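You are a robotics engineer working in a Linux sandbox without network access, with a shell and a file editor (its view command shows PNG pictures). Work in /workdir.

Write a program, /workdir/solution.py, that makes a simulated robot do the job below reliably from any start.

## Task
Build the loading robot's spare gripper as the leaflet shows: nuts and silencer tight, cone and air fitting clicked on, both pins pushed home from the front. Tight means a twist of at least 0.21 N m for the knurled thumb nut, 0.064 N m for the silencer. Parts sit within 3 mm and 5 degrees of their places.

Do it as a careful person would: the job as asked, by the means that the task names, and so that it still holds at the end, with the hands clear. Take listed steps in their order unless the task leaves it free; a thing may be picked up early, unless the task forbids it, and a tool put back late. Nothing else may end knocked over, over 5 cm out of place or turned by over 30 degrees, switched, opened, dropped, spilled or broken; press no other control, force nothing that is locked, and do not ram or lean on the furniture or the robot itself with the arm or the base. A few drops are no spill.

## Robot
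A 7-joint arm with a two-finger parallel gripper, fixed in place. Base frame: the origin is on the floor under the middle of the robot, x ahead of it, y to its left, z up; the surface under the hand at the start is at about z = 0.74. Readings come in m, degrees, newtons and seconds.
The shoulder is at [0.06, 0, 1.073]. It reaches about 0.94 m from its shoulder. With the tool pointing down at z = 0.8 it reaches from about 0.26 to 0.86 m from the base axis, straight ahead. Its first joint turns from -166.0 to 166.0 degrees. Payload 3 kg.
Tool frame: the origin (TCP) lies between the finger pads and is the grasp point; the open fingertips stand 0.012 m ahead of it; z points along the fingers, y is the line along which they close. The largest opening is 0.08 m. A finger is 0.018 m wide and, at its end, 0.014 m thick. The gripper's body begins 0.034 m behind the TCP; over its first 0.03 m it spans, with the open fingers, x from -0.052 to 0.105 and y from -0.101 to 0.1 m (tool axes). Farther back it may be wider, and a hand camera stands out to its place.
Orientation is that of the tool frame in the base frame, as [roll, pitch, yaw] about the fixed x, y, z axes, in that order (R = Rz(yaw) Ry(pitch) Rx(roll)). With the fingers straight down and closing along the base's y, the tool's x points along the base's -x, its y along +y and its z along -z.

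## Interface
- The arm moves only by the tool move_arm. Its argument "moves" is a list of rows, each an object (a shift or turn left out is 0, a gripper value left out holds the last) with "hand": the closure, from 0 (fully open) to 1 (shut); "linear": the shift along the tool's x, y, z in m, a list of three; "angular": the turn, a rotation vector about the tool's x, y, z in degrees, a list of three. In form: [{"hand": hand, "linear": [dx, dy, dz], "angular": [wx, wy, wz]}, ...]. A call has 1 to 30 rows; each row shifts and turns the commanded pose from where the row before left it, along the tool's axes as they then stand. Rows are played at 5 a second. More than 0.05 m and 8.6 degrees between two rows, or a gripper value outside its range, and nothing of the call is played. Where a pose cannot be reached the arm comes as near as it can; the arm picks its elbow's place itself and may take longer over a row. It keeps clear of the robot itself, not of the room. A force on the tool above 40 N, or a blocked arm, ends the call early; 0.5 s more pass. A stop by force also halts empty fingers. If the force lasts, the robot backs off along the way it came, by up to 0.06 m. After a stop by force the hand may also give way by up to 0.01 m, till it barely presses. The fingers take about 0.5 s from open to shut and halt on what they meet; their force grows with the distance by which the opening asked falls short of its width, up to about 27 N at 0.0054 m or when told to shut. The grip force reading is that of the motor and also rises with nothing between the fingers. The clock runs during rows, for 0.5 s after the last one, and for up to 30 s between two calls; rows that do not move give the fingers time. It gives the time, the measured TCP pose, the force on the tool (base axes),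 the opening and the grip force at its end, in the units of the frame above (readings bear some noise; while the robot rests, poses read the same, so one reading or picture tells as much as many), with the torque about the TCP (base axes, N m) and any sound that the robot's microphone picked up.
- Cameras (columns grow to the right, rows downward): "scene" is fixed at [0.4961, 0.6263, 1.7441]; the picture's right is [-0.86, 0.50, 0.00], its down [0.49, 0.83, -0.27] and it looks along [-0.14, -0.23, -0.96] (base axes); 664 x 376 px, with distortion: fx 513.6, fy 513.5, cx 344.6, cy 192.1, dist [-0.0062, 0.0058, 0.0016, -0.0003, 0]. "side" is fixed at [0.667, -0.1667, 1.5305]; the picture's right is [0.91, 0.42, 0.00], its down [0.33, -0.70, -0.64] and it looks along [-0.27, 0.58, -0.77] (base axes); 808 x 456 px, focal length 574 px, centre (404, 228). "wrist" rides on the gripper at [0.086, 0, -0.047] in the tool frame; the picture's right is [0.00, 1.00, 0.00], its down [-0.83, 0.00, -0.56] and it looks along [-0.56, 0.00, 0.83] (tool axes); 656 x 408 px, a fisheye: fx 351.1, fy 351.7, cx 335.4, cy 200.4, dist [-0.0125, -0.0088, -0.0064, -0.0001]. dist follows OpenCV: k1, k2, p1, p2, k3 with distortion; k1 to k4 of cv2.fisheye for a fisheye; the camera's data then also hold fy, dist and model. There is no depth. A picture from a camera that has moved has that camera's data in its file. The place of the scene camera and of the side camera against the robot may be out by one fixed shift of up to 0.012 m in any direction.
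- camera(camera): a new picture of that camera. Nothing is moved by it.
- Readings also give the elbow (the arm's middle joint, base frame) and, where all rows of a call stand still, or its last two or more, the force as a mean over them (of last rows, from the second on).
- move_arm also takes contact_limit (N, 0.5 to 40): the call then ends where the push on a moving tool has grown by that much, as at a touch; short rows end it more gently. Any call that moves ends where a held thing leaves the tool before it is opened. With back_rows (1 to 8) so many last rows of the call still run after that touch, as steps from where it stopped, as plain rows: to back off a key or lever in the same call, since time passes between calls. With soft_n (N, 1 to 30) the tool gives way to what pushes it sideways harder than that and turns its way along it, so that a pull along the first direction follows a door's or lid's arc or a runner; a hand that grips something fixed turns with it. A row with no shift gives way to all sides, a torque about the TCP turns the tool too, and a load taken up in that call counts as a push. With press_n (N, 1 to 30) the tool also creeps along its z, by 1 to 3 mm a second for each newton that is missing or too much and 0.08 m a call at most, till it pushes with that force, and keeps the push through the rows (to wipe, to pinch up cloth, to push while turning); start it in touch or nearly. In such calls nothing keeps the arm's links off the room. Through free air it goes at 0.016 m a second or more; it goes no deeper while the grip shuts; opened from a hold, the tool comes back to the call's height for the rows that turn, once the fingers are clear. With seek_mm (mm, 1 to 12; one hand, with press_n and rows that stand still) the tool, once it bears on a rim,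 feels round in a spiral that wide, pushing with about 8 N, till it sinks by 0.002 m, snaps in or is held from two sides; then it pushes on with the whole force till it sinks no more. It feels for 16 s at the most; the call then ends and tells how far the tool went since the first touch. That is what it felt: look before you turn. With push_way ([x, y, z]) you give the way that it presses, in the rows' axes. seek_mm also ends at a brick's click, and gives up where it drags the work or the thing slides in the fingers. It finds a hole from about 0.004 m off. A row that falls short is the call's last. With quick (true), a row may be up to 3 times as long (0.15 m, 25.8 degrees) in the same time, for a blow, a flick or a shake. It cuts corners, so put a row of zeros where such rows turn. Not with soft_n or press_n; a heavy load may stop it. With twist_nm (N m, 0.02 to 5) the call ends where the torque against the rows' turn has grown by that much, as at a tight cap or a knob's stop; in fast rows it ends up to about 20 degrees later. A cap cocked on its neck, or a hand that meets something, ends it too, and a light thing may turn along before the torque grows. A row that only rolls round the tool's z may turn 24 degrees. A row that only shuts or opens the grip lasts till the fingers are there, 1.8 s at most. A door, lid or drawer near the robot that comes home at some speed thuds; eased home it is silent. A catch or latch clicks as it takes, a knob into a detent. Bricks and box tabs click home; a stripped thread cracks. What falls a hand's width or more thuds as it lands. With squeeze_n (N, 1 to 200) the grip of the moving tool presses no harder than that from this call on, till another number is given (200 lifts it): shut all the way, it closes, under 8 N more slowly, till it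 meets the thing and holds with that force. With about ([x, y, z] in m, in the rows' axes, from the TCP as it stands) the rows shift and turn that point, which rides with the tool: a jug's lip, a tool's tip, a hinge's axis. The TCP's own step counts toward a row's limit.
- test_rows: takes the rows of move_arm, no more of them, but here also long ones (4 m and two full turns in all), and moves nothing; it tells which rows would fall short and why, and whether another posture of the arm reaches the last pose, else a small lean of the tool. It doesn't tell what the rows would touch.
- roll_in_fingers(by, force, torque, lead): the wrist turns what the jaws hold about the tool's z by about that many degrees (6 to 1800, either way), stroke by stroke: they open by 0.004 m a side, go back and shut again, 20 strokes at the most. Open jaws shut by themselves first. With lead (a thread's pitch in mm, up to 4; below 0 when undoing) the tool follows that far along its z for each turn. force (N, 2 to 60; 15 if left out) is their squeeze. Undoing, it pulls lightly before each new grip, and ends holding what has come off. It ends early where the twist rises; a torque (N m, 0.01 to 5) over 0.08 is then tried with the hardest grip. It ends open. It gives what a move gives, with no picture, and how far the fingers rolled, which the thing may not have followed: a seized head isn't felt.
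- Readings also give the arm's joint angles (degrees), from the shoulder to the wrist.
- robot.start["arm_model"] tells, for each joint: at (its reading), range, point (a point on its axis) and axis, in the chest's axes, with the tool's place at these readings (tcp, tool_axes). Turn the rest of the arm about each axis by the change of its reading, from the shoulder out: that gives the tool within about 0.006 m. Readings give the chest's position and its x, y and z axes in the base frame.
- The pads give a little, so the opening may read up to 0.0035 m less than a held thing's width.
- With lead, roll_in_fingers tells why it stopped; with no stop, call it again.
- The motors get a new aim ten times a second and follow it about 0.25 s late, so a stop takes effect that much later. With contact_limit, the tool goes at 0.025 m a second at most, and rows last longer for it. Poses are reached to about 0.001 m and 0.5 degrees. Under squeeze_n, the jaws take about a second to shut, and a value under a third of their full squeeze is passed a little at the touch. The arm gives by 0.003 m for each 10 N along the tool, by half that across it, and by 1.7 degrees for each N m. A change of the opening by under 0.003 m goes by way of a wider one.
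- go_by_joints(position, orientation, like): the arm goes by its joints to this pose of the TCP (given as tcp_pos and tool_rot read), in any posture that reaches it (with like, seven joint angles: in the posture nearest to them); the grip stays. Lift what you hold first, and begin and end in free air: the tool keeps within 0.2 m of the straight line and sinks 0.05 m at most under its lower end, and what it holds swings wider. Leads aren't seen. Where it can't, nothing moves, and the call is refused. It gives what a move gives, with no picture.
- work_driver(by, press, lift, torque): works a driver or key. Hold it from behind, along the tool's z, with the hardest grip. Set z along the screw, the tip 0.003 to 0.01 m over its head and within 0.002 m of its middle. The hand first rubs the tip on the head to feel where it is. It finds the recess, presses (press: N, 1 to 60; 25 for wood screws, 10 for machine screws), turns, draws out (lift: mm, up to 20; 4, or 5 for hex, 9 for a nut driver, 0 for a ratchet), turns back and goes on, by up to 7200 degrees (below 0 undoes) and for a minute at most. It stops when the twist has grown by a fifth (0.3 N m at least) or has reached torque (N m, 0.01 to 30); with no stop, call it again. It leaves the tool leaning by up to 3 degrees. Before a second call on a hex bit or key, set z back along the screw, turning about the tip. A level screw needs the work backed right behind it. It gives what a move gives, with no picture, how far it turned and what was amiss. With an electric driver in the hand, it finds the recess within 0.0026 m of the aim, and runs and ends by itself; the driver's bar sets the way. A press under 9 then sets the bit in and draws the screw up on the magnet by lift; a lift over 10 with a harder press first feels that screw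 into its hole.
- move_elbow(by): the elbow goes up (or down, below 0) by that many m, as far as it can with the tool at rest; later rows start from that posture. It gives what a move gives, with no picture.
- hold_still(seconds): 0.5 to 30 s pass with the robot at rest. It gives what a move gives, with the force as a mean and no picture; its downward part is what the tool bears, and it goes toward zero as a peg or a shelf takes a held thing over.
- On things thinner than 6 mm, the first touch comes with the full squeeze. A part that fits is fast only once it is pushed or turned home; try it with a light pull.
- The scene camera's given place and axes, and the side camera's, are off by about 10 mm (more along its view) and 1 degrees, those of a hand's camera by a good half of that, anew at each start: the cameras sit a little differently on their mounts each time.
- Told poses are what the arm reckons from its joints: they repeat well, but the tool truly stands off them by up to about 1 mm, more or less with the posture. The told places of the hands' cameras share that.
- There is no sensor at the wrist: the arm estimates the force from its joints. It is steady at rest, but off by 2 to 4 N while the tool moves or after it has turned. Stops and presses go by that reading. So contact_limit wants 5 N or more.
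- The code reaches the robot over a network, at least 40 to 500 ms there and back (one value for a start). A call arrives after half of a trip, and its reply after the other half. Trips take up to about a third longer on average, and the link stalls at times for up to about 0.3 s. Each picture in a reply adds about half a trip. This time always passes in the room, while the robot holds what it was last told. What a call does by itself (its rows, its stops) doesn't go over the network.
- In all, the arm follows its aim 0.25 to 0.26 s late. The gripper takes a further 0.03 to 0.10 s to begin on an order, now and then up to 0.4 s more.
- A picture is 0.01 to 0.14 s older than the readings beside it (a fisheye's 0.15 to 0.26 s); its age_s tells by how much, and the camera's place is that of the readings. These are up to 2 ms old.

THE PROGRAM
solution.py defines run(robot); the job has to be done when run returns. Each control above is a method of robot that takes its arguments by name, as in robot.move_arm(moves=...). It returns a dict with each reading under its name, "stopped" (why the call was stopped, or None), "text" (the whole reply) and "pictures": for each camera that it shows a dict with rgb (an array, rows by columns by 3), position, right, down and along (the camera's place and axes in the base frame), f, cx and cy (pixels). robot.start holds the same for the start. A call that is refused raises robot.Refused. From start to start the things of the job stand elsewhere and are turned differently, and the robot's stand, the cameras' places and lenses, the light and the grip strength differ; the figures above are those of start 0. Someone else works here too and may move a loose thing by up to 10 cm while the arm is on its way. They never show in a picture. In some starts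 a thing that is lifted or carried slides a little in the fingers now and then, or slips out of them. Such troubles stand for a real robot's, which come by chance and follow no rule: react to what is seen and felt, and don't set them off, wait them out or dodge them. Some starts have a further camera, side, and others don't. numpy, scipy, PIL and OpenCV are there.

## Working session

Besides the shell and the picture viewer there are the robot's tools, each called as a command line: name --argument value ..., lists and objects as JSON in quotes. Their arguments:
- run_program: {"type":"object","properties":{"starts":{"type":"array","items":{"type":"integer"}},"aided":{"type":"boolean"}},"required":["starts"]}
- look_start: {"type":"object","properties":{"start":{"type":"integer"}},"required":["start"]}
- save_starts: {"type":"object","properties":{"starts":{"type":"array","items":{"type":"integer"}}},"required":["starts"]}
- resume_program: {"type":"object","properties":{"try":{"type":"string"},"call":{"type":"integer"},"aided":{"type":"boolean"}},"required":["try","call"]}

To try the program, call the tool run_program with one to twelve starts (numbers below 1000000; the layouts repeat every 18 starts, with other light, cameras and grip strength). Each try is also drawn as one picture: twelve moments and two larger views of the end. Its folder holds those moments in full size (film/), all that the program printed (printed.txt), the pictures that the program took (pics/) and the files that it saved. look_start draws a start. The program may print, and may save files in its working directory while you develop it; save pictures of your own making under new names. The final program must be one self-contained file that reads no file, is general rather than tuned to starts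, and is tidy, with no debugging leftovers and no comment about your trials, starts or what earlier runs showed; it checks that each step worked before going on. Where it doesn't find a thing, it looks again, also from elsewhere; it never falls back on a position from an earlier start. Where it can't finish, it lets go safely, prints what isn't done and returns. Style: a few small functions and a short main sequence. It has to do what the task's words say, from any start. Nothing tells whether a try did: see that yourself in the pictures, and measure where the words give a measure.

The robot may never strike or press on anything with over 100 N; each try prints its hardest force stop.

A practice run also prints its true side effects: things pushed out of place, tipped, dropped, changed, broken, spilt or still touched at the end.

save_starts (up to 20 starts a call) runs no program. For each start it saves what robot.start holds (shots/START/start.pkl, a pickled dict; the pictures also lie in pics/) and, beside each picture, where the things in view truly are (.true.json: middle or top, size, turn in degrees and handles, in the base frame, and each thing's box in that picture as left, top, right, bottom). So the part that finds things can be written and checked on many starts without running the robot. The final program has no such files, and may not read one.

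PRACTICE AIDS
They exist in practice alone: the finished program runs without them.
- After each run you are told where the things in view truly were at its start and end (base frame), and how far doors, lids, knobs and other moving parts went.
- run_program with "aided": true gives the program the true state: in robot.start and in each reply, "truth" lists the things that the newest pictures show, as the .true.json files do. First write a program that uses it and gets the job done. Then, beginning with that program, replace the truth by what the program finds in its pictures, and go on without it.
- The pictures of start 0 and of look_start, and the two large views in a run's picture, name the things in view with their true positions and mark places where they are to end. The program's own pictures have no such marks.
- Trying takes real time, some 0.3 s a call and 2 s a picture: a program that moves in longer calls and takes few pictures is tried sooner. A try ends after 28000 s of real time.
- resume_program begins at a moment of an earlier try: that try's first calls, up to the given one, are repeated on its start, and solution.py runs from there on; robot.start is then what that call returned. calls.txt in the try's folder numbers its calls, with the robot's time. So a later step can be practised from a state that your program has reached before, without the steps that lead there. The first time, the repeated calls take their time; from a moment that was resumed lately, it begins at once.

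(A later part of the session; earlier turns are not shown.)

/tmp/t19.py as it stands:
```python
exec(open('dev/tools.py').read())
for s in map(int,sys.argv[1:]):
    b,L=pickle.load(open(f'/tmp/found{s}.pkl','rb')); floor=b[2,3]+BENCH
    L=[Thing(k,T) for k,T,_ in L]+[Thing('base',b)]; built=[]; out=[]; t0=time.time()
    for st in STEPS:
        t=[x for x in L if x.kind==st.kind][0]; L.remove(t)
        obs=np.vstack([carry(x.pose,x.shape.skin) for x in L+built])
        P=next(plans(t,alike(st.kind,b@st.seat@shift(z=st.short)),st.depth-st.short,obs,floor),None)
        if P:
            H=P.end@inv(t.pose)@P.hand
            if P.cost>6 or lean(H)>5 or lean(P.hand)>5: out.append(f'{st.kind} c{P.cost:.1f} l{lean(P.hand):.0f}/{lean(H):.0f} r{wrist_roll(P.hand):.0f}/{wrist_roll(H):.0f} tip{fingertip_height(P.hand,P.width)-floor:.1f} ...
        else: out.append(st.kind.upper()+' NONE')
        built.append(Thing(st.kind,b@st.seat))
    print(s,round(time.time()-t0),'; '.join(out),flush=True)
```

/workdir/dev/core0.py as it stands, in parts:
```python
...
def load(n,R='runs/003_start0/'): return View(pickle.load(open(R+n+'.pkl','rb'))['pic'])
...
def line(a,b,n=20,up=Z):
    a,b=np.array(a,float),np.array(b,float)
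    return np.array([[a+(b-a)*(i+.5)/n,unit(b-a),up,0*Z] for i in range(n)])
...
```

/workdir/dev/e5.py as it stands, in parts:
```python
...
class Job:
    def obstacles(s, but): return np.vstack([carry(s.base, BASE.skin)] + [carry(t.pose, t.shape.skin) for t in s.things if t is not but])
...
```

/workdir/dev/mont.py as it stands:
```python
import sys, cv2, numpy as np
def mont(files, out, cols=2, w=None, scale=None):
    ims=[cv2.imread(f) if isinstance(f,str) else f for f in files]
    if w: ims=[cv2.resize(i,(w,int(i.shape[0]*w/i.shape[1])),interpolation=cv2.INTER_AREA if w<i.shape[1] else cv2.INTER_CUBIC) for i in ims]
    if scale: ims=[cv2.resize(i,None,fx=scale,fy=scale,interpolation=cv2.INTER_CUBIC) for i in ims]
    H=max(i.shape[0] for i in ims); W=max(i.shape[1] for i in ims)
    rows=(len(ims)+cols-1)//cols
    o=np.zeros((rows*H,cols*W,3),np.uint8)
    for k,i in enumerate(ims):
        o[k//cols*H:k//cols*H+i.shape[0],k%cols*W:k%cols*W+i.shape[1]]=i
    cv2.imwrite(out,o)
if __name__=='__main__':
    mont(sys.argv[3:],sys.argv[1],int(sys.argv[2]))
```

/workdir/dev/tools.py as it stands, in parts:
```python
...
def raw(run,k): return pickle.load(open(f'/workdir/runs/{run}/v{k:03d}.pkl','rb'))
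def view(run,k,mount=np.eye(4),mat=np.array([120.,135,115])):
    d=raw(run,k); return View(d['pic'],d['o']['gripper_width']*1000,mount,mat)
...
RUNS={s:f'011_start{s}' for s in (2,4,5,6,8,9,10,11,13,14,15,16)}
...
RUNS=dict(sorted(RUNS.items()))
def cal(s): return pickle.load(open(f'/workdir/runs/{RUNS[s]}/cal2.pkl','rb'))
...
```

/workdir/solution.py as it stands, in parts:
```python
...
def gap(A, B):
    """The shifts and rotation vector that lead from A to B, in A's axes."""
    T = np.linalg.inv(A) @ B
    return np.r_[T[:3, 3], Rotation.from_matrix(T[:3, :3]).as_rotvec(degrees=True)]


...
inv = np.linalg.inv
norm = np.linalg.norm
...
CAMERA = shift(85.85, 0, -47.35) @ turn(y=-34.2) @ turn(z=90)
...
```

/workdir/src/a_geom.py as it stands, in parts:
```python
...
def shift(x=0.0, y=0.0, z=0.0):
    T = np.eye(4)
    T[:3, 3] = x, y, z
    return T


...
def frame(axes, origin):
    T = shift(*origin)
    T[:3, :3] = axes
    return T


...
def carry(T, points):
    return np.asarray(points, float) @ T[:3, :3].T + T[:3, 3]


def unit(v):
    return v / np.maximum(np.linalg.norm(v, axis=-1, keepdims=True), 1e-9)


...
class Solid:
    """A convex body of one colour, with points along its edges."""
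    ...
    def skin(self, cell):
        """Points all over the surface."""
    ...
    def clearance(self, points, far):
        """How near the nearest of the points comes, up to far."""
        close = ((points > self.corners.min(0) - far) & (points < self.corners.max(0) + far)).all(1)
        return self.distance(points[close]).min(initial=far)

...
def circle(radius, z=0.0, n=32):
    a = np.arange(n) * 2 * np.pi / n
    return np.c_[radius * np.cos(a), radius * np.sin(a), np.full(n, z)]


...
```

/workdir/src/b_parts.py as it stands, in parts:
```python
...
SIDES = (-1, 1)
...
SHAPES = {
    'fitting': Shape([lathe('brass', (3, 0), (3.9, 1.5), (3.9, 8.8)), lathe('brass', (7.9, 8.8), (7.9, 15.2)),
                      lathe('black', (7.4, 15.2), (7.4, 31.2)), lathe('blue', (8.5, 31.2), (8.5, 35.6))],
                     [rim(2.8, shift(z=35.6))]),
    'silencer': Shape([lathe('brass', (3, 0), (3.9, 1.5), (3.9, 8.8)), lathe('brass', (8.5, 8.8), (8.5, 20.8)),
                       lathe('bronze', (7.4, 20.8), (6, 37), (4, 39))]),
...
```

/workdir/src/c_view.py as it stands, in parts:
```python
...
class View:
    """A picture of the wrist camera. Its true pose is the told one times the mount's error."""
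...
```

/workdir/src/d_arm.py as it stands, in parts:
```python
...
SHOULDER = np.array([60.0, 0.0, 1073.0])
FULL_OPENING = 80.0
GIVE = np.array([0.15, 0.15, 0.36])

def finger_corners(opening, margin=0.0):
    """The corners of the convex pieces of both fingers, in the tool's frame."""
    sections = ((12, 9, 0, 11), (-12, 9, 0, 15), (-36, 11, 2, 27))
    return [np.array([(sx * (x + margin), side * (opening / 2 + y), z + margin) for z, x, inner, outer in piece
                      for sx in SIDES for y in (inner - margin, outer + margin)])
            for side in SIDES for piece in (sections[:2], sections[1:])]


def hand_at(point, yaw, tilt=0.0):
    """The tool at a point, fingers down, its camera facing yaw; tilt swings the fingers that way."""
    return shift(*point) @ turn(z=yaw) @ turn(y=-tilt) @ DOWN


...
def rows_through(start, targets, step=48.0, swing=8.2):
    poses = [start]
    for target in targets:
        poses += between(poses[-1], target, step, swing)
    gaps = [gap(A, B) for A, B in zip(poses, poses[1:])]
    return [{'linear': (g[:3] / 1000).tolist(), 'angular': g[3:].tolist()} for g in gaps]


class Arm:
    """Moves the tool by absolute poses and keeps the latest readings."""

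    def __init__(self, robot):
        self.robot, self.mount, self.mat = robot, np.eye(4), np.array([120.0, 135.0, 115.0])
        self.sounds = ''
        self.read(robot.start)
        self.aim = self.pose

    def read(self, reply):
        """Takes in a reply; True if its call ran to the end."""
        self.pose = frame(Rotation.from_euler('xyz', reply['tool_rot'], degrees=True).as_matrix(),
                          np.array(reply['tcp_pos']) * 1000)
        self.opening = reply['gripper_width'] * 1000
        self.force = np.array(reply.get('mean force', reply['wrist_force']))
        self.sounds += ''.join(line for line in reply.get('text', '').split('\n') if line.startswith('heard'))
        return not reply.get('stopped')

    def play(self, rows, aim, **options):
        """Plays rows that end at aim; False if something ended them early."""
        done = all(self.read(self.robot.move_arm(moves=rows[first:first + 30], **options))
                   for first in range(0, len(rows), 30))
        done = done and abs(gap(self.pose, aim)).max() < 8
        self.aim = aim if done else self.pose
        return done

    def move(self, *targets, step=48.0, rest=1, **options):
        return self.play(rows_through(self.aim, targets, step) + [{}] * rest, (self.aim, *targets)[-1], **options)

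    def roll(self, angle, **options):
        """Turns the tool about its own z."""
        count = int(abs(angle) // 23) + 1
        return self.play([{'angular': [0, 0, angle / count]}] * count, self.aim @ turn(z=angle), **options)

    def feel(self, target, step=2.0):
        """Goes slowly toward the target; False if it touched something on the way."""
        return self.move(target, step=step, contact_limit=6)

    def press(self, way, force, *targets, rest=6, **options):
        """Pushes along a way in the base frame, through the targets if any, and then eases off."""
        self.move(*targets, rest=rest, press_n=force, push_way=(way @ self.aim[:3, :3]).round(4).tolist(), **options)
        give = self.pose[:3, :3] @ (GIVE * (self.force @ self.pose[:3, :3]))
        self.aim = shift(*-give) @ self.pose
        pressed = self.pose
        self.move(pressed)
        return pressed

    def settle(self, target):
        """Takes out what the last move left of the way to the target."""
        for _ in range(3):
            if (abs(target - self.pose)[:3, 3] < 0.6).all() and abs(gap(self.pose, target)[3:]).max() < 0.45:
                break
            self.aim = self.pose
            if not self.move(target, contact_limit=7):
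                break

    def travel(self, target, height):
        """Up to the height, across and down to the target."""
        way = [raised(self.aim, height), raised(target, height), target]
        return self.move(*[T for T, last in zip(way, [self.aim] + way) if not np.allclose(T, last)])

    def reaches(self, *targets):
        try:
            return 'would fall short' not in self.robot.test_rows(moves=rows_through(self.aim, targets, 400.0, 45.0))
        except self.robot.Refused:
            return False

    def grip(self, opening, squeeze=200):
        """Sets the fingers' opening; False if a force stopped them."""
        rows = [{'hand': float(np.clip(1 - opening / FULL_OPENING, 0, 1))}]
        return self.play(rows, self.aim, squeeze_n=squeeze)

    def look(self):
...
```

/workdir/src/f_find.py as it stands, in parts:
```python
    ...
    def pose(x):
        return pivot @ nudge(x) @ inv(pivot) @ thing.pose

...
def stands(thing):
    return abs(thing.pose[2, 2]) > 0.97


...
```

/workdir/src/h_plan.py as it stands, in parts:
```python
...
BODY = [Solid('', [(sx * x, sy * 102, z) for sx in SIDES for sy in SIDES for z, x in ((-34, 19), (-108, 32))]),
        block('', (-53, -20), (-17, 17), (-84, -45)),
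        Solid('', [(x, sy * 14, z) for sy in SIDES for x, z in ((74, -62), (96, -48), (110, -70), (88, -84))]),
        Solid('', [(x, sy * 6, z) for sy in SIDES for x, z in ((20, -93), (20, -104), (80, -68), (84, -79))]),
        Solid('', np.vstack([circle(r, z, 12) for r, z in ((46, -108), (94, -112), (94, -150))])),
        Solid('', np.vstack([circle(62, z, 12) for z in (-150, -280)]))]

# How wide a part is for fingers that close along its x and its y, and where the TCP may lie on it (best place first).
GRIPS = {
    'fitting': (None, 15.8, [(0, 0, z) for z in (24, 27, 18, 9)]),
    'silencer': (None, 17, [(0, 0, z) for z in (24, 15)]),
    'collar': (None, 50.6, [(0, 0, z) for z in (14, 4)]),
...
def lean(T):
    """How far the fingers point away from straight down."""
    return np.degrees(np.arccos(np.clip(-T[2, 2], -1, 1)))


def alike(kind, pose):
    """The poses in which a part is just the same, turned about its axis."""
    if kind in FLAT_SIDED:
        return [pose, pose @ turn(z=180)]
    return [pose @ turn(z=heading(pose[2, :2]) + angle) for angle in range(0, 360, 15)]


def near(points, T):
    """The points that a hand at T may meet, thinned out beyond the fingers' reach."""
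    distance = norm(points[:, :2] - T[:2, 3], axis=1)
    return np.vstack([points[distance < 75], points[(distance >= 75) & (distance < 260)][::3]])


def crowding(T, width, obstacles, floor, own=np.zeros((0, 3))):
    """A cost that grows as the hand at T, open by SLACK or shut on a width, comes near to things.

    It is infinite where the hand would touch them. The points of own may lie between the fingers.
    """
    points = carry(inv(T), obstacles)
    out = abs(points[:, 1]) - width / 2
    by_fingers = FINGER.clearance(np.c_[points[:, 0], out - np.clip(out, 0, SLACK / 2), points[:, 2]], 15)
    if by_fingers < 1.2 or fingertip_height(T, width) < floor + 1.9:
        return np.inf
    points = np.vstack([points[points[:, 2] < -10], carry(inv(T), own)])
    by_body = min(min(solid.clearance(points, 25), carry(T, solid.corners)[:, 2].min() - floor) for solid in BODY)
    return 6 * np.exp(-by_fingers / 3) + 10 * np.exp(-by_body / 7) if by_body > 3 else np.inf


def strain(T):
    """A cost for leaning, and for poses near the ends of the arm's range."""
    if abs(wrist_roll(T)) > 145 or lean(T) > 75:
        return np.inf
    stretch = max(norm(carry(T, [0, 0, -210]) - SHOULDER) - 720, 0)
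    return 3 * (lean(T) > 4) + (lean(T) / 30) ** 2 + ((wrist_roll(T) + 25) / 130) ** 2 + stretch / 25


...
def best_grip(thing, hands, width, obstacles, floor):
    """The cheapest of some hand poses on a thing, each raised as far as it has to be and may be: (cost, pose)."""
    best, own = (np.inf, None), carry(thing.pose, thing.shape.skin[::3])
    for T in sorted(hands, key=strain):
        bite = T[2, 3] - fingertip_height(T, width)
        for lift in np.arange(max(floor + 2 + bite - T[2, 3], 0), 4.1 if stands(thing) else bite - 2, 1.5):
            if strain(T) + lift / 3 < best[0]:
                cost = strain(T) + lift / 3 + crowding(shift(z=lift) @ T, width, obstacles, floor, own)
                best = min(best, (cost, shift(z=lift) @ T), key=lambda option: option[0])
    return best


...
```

```bash
cd /workdir; export OMP_NUM_THREADS=1; cat runs/0{06,07,08,09,10}*/log.txt | grep -o "heard[^|]*" | sort | uniq -c; cat runs/0{06,07,08,09,10}*/log.txt | grep -o "stopped[^|]*" | sed 's/[0-9.]\+/N/g' | sort | uniq -c | cut -c1-260; python3 - <<'E'
exec(open('dev/tools.py').read())
for s in (0,1,4,9,13,16):
    d=raw(RUNS[s],5); o=d['o']; T=frame(Rotation.from_euler('xyz',o['tool_rot'],degrees=True).as_matrix(),np.array(o['tcp_pos'])*1000)
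    v=view(RUNS[s],5); print(s,gap(T@CAMERA,v.told),gap(np.eye(4),cal(s)[1]), carry(np.eye(4),cal(s)[0][:3,3]))
print(o.keys())
E
grep -l cal2 /tmp/*.py | head -3; grep -h "seek_mm" runs/008_start1/log.txt | head -2 | cut -c1-700
```

```text
      4 heard: snap 
      1 heard: thud 
      7 stopped in row N: it sank and bears again, or is held from two sides; the commanded pose is now the measured one
      4 stopped in row N: the arm was blocked (forearm on something outside); the commanded pose is now the measured one
     34 stopped in row N: the force on the tool changed by as much as was asked; the commanded pose now lies on the row's line, as far along as the tool got
      8 stopped in row N: the force on the tool passed its limit at N N (the readings are from after the stop); the commanded pose is now the measured one
      1 stopped in row N: the held thing left the tool; the commanded pose is now the measured one
     34 stopped in row N: the torque grew by the amount asked; the commanded pose is now the measured one
      3 stopped: the grip shut on nothing
      2 stopped: the twist at the wrist rose to the torque asked for
0 [ 0.27  0.28  0.13 -0.08 -0.08 -0.05] [-0.26 -0.6  -1.01 -0.68  0.3   0.43] [413.28 385.49 771.66]
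1 [-0.04 -0.05  0.27 -0.09 -0.    0.02] [-5.93 -2.27  2.1   0.3   0.43  0.23] [ 491.19 -308.3   772.2 ]
4 [ 0.04 -0.07  0.08  0.04  0.02  0.07] [-4.81 -3.46  4.96  0.39 -0.1  -0.21] [615.04 129.81 772.24]
9 [ 0.06  0.15  2.92 -0.07 -0.14  0.01] [  3.33  -0.44 -16.87   0.68  -0.3    0.52] [378.32 421.22 771.87]
13 [ 0.55 -0.3  -0.13 -0.01 -0.04  0.07] [ 7.65  2.12  6.93 -0.49  0.09  0.42] [378.48 420.58 771.9 ]
16 [ 0.34 -0.01 -0.15  0.04 -0.04  0.16] [ 0.07  0.43 -4.91 -0.32  0.3  -0.02] [664.58 -70.65 771.64]
dict_keys(['stopped', 'text', 't', 'tcp_pos', 'tool_rot', 'wrist_force', 'wrist_torque', 'gripper_width', 'grip_force', 'joint angles', 'elbow', "joints allow a turn about the tool's z of", 'chest position', 'chest axes'])
/tmp/t9.py
```

```bash
cd /workdir; grep -n "forearm" runs/*/log.txt | cut -c1-420; cat /tmp/t9.py | head -20; grep -h "joints allow" -r runs/008_start1/calls.txt | head -2; python3 - <<'E'
import pickle
d=pickle.load(open('runs/011_start9/v005.pkl','rb')); print(d['o']['text']); print({k:v for k,v in d['o'].items() if k!='text'})
E
```

```text
runs/006_start1/log.txt:375:#375 move_arm n=6 {'contact_limit': 8} t: 991.0 | tcp_pos: [0.5225, -0.467, 0.781] | tool_rot: [179.6, -0.5, -29.3] | wrist_force: [0.7, 1.0, -0.3] | wrist_torque: [0.06, 0.01, 0.02] | gripper_width: 0.0526 | grip_force: 0.1 | joint angles: [-57.0, 43.6, 12.5, 101.1, -14.9, 36.3, -186.5] | the forearm leant on something, up to 44 N | hardest press of base, trunk or arm so far: 43 N | stops
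runs/006_start1/log.txt:376:#376 move_arm n=2 {} t: 991.9 | tcp_pos: [0.5234, -0.4669, 0.7817] | tool_rot: [179.7, -1.1, -29.5] | wrist_force: [0.7, 0.9, 0.1] | wrist_torque: [0.19, 0.09, 0.06] | gripper_width: 0.0526 | grip_force: 0.0 | joint angles: [-57.2, 43.5, 12.6, 101.4, -14.9, 35.6, -186.5] | the forearm leant on something, up to 47 N | hardest press of base, trunk or arm so far: 46 N | stops so far: 3, the h
runs/006_start1/log.txt:377:#377 move_arm n=2 {} t: 992.9 | tcp_pos: [0.5238, -0.4678, 0.7821] | tool_rot: [179.6, -1.4, -29.5] | wrist_force: [0.1, 1.9, -1.1] | wrist_torque: [-0.15, -0.09, 0.11] | gripper_width: 0.0526 | grip_force: 0.0 | joint angles: [-57.2, 43.5, 12.6, 101.4, -15.0, 35.3, -186.4] | the forearm leant on something, up to 41 N | hardest press of base, trunk or arm so far: 46 N | stops so far: 4, th
runs/006_start1/log.txt:378:#378 move_arm n=2 {} t: 993.9 | tcp_pos: [0.5242, -0.468, 0.7824] | tool_rot: [179.5, -1.5, -29.5] | wrist_force: [0.5, 1.2, -0.8] | wrist_torque: [-0.04, -0.04, 0.06] | gripper_width: 0.0526 | grip_force: 0.0 | joint angles: [-57.2, 43.4, 12.7, 101.4, -15.1, 35.2, -186.3] | the forearm leant on something, up to 42 N | hardest press of base, trunk or arm so far: 46 N | stops so far: 5, the
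runs/006_start1/log.txt:379:#379 move_arm n=1 {'squeeze_n': 200} t: 995.4 | tcp_pos: [0.5241, -0.4679, 0.7824] | tool_rot: [179.5, -1.1, -29.5] | wrist_force: [0.7, 0.2, 2.1] | mean force: [0.8, 0.57, 1.56] | wrist_torque: [0.05, -0.21, 0.18] | gripper_width: 0.0398 | grip_force: 45.3 | joint angles: [-57.1, 43.5, 12.6, 101.1, -15.2, 35.8, -186.2] | the forearm leant on something, up to 7 N | hardest press of base, t
exec(open('dev/tools.py').read())
for st in RUNS:
    b0,m0,n=pickle.load(open(f'/workdir/runs/{RUNS[st]}/cal.pkl','rb')); t0=time.time()
    V=[view(RUNS[st],k) for k in range(n-14,n)]
    b,m=calibrate(V,shift(*b0[:3,3])@turn(z=heading(b0[:3,0]))@nudge([3,-4,2,0,0,1]))
    pickle.dump((b,m,n),open(f'/workdir/runs/{RUNS[st]}/cal2.pkl','wb'))
    print(st,gap(b0,b).round(2),gap(inv(CAMERA@m0),inv(CAMERA@m)).round(2),round(b[2,3],1),gap(turn(z=heading(b[:3,0])),b)[3:5].round(2),round(time.time()-t0,1))
t: 15.1
tcp_pos: [0.3747, 0.3912, 0.9153]
tool_rot: [179.9, -10.2, -27.4]
wrist_force: [0.0, 5.9, 3.6]
wrist_torque: [-0.54, 0.21, -0.18]
gripper_width: 0.0799
grip_force: 0.0
joint angles: [38.9, 6.2, 13.9, 137.2, -19.5, 36.7, -84.2]
elbow: [0.1359, 0.0873, 1.3789]
joints allow a turn about the tool's z of: [200.0, -120.0]
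chest position: [0.0001, -0.0001, 1.073]
chest axes: [[1.0, 0.0, 0.0], [0.0, 1.0, 0.0], [0.0, 0.0, 1.0]]
{'stopped': None, 't': 15.1, 'tcp_pos': [0.3747, 0.3912, 0.9153], 'tool_rot': [179.9, -10.2, -27.4], 'wrist_force': [0.0, 5.9, 3.6], 'wrist_torque': [-0.54, 0.21, -0.18], 'gripper_width': 0.0799, 'grip_force': 0.0, 'joint angles': [38.9, 6.2, 13.9, 137.2, -19.5, 36.7, -84.2], 'elbow': [0.1359, 0.0873, 1.3789], "joints allow a turn about the tool's z of": [200.0, -120.0], 'chest position': [0.0001, -0.0001, 1.073], 'chest axes': [[1.0, 0.0, 0.0], [0.0, 1.0, 0.0], [0.0, 0.0, 1.0]]}
```

```bash
cd /workdir; export OMP_NUM_THREADS=1
python3 - <<'E'
s=open('src/d_arm.py').read()
i=s.index("class Arm:")
s=s[:i]+'''class Arm:
    """Moves the tool by absolute poses and keeps the latest readings."""

    def __init__(self, robot):
        self.robot, self.mount, self.mat = robot, np.eye(4), np.array([120.0, 135.0, 115.0])
        self.sounds = ''
        self.read(robot.start)

    def read(self, reply):
        """Takes in a reply; True if its call ran to the end."""
        self.pose = frame(Rotation.from_euler('xyz', reply['tool_rot'], degrees=True).as_matrix(),
                          np.array(reply['tcp_pos']) * 1000)
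        self.opening = reply['gripper_width'] * 1000
        self.force = np.array(reply.get('mean force', reply['wrist_force']))
        self.sounds += ''.join(line for line in reply.get('text', '').split('\\n') if line.startswith('heard'))
        return not reply.get('stopped')

    def play(self, rows, **options):
        """False if something ended the rows early."""
        return all(self.read(self.robot.move_arm(moves=rows[first:first + 30], **options))
                   for first in range(0, len(rows), 30))

    def move(self, *targets, step=48.0, rest=1, **options):
        """Goes through the targets; False if it did not get to the last one."""
        done = self.play(rows_through(self.pose, targets, step) + [{}] * rest, **options)
        return done and abs(gap(self.pose, targets[-1])).max() < 8

    def roll(self, angle, **options):
        """Turns the tool about its own z."""
        count = int(abs(angle) // 23) + 1
        return self.play([{'angular': [0, 0, angle / count]}] * count, **options)

    def feel(self, target, step=2.0):
        """Goes slowly toward the target; False if it touched something on the way."""
        return self.move(target, step=step, contact_limit=6 if step < 3 else 8)

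    def press(self, way, force, *targets, **options):
        """Pushes along a way in the base frame, through the targets if any, and then eases off."""
        rows = rows_through(self.pose, targets) or [{}] * 7
        self.play(rows, press_n=force, push_way=(way @ self.pose[:3, :3]).round(4).tolist(), **options)
        self.move(shift(*way * min(self.force @ way, 0) * GIVE) @ self.pose)

    def settle(self, target):
        """Takes out what the last move left of the way to the target."""
        for _ in range(2):
            if abs(target - self.pose)[:3, 3].max() > 0.6 or abs(gap(self.pose, target)[3:]).max() > 0.5:
                self.move(target)

    def reaches(self, *targets):
        try:
            reply = self.robot.test_rows(moves=rows_through(self.pose, targets, 400.0, 45.0))
        except self.robot.Refused:
            return False
        return 'fall short' not in reply['text']

    def grip(self, opening, squeeze=200):
        """Sets the fingers' opening; False if a force stopped them."""
        return self.play([{'hand': float(np.clip(1 - opening / FULL_OPENING, 0, 1))}], squeeze_n=squeeze)

    def look(self):
        view = View(self.robot.camera(camera='wrist')['pictures']['wrist'], self.opening, self.mount, self.mat)
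        self.pose = view.told @ inv(CAMERA)
        return view
'''
s=s.replace("GIVE = np.array([0.15, 0.15, 0.36])","GIVE = 0.33  # how far the arm yields to each newton")
open('src/d_arm.py','w').write(s)
E
grep -h "test_rows" -r runs/*/log.txt runs/*/printed.txt | cut -c1-500 | head -5; grep -h "fall short" -r runs/*/printed.txt | cut -c1-400 | head; grep -n "test_rows" dev/*.py | head -5
```

```text
{'stopped': None, 'text': 'would fall short: row 2, 3 (row 2: the arm is stretched; short by 0.337 m and 0.0 degrees; no clear posture reaches the last pose from here)', 'would fall short': 'row 2, 3 (row 2: the arm is stretched; short by 0.337 m and 0.0 degrees; no clear posture reaches the last pose from here)', 'pictures': {}}
dev/e3.py:29:    print(robot.test_rows(moves=[{'linear': [0, 0, -0.1]}, {'linear': [-0.8, 0, 0]}, {'angular': [0, 0, 170]}]))
```

```bash
cd /workdir; export OMP_NUM_THREADS=1; python3 - <<'E'
s=open('src/d_arm.py').read()
s=s.replace("return 'fall short' not in reply['text']","return 'would fall short: row' not in reply['text']")
open('src/d_arm.py','w').write(s)

s=open('src/h_plan.py').read()
s=s.replace("""        Solid('', np.vstack([circle(62, z, 12) for z in (-150, -280)]))]
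""","""        Solid('', np.vstack([circle(62, z, 12) for z in (-150, -280)]))]
FOREARM = Solid('', [(x + u, y, v) for x, y in ((0, -70), (0, 150), (-250, -70), (-250, 110)) for u, v, _ in circle(60, n=12)])
HAND_SKIN = np.vstack([solid.skin(20) for solid in BODY] + finger_corners(FULL_OPENING) + finger_corners(0))
FOREARM_SKIN = FOREARM.skin(25)
""")
s=s.replace("""def alike(kind, pose):""","""def forearm_at(T):
    \"\"\"Roughly where the forearm ends with the tool at T: x runs along it, y along the wrist's hinge.\"\"\"
    flange = carry(T, [0, 0, -210])
    out = flange - SHOULDER
    span = norm(out) - 75
    slope = np.arcsin(out[2] / norm(out)) - np.arccos(np.clip((span ** 2 + 48200) / (786 * span), -1, 1)) - 0.21
    along = np.r_[np.cos(slope) * unit(out[:2]), np.sin(slope)]
    hinge = unit(np.cross(along, T[:3, 2]))
    return frame(np.c_[along, hinge, np.cross(along, hinge)], flange + 88 * np.cross(hinge, T[:3, 2]))


def alike(kind, pose):""")
s=s.replace("(distance < 260)][::3]","(distance < 330)][::3]")
s=s.replace("""    return 6 * np.exp(-by_fingers / 3)""","""    by_body = min(by_body, FOREARM.clearance(carry(inv(forearm_at(T)), obstacles[obstacles[:, 2] > T[2, 3]]), 25))
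    return 6 * np.exp(-by_fingers / 3)""")
s=s.replace("lean(T) > 75","lean(T) > 62")
s=s.replace("""            if strain(T) + lift / 3 < best[0]:
                cost = strain(T) + lift / 3 + crowding(shift(z=lift) @ T, width, obstacles, floor, own)
""","""            cost = strain(T) + (lift / 3 if stands(thing) else 12 * np.exp((lift - bite + 2) / 2.5))
            if cost < best[0]:
                cost += crowding(shift(z=lift) @ T, width, obstacles, floor, own)
""")
s=s.replace("(24, 15)]","(24, 22, 15)]")
open('src/h_plan.py','w').write(s)
E
python3 - <<'E'
exec(open('dev/tools.py').read())
T=hand_at((346.5,439.6,1060.5),0); print(forearm_at(T))
T=frame(Rotation.from_euler('xyz',[179.6,-.5,-29.3],degrees=True).as_matrix(),(522.5,-467,781)); F=forearm_at(T); print(F)
b=cal(1)[0]
for sx in SIDES: print(FOREARM.clearance(carry(inv(F)@b@shift(31*sx,0,81.3),SHAPES['jaw'].skin),50))
import pickle
st=pickle.load(open('shots/0/start.pkl','rb')); print(st['arm_model'])
E
(python3 /tmp/t19.py 0 2 4 6 7 9 > /tmp/o1.txt 2>&1 &) ; python3 /tmp/t19.py 12 13 14 15 16 3 > /tmp/o2.txt 2>&1; sleep 8; cat /tmp/o1.txt /tmp/o2.txt
```

```text
[[   0.46   -0.84    0.3   298.45]
 [   0.7     0.55    0.46  365.88]
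 [  -0.55   -0.      0.84 1270.5 ]
 [   0.      0.      0.      1.  ]]
[[   0.44    0.71    0.55  459.27]
 [  -0.45    0.71   -0.55 -402.73]
 [  -0.78   -0.      0.63  990.08]
 [   0.      0.      0.      1.  ]]
0.8953034499753159
1.2062589581978855
{'at': [56.66, -3.22, 0.24, 123.99, 0.01, 59.24, 56.87], 'range': [[-164.0, 164.0], [-99.0, 99.0], [-164.0, 164.0], [6.0, 174.0], [-164.0, 164.0], [-33.0, 179.0], [-209.0, 119.0]], 'point': [[0.06, 0.0, 0.0], [0.06, 0.0, 0.0], [0.0502, -0.0148, 0.3155], [0.0952, 0.0542, 0.3201], [0.2985, 0.3659, 0.1945], [0.2985, 0.3659, 0.1945], [0.3466, 0.4396, 0.0875]], 'axis': [[0.0, 0.0, 1.0], [-0.8354, 0.5496, 0.0], [-0.0309, -0.0469, 0.9984], [-0.8377, 0.5461, -0.0002], [0.4693, 0.7197, -0.5117], [-0.8376, 0.5463, 0.0], [-0.0002, -0.0003, -1.0]], 'slides': [False, False, False, False, False, False, False], 'tcp': [0.3465, 0.4396, -0.0125], 'tool_axes': [[-1.0, -0.0003, 0.0002], [-0.0003, 1.0, -0.0003], [-0.0002, -0.0003, -1.0]]}
0 5 JAW NONE; pin c16.1 l19/37 r-21/-46 tip11.0 w15 [-4. -8. 71.]; pin c16.5 l17/45 r-14/-49 tip11.0 w15 [-5. -8. 71.]
2 6 pin c20.0 l20/24 r-79/117 tip12.5 w15 [ -5. -10.  71.]; pin c16.7 l14/45 r-28/-60 tip11.1 w15 [-4. -8. 71.]; pad c10.4 l15/15 r91/36 tip12.8 w40.8 [ 0.  0. 27.]
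4 7 fitting c6.2 l0/0 r-89/92 tip20.7 w15.8 [ 0. -0. 27.]; head c6.8 l0/0 r47/34 tip20.8 w44 [-27.   0.  33.]; PIN NONE; pin c16.3 l15/45 r-66/-61 tip9.5 w15 [-4. -7. 71.]
6 8 FITTING NONE; jaw c10.2 l20/20 r-35/-144 tip58.9 w31.6 [-0. -0. 74.]; pin c14.7 l4/32 r-37/-60 tip11.3 w15 [-4. -7. 71.]; pin c15.6 l16/45 r-29/-60 tip11.1 w15 [-4. -8. 71.]
7 9 fitting c22.4 l40/50 r-37/-92 tip2.0 w15.8 [ 6.  7. 27.]; pin c16.2 l21/37 r-43/-63 tip11.0 w15 [-5. -8. 71.]; pin c15.9 l16/45 r-33/-67 tip11.0 w15 [-4. -8. 71.]; pad c10.3 l15/15 r-86/24 tip12.8 w40.8 [ 0. -0. 27.]
9 6 FITTING NONE; pin c16.3 l20/37 r-28/-52 tip11.0 w15 [-5. -9. 71.]; pin c16.0 l20/47 r-19/-57 tip11.0 w15 [-4. -8. 71.]; pad c7.2 l0/0 r-137/-50 tip17.9 w16.8 [ 0. -0. 30.]
12 11 bush c13.9 l25/25 r38/32 tip20.6 w24.6 [ 0.  0. 35.]; JAW NONE; pin c15.3 l20/37 r-26/-57 tip11.2 w15 [-4. -8. 71.]; pin c12.5 l3/28 r-29/123 tip10.4 w15 [-3. -5. 71.]
13 6 silencer c29.7 l49/50 r-69/-42 tip2.0 w17 [-2. -8. 23.]; head c14.7 l15/15 r28/34 tip21.9 w44 [27. -0. 36.]; pin c16.7 l16/35 r-28/-53 tip11.0 w15 [-5. -9. 71.]; pin c16.4 l17/45 r-20/-55 tip11.0 w15 [-5. -8. 71.]
14 7 bush c9.5 l0/0 r24/-114 tip23.3 w24.6 [ 0. -0. 35.]; jaw c10.4 l25/25 r-8/-26 tip58.6 w8 [ 0. -0. 74.]; pin c16.6 l16/35 r8/-29 tip11.0 w15 [-4. -8. 71.]; PIN NONE; pad c8.7 l15/15 r-28/-34 tip12.8 w16.8 [ 0.  0. 27.]
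15 8 fitting c13.5 l15/15 r-120/5 tip15.9 w15.8 [ 0.  0. 27.]; silencer c21.0 l47/45 r97/-24 tip2.0 w17 [-3. -8. 24.]; pin c11.7 l3/32 r-110/-58 tip2.0 w15 [-3. -5. 71.]; pin c15.9 l4/43 r-21/-51 tip11.9 w15 [-4. -8. 71.]
16 9 fitting c6.9 l0/0 r-9/15 tip21.5 w15.8 [ 0. -0. 27.]; SILENCER NONE; jaw c10.3 l20/20 r11/-36 tip58.9 w8 [ 0.  0. 74.]; pin c15.8 l19/37 r-10/-36 tip11.0 w15 [-4. -8. 71.]; pin c16.6 l16/45 r-15/-40 tip11.0 w15 [-5. -8. 71.]; pad c12.9 l10/10 r-84/49 tip13.3 w40.8 [ 0.  0. 27.]; pad c9.8 l0/0 r-31/-36 tip17.8 w16.8 [-0. -0. 30.]
3 7 silencer c20.9 l43/50 r-136/-35 tip2.0 w17 [-3. -8. 23.]; head c7.2 l0/0 r51/46 tip24.1 w44 [-27.   0.  36.]; pin c15.5 l19/37 r-19/-47 tip11.0 w15 [-4. -8. 71.]; pin c15.3 l19/47 r-10/-51 tip11.1 w15 [-4. -8. 71.]; pad c6.7 l0/0 r-19/46 tip17.7 w40.8 [ 0.  0. 30.]
```

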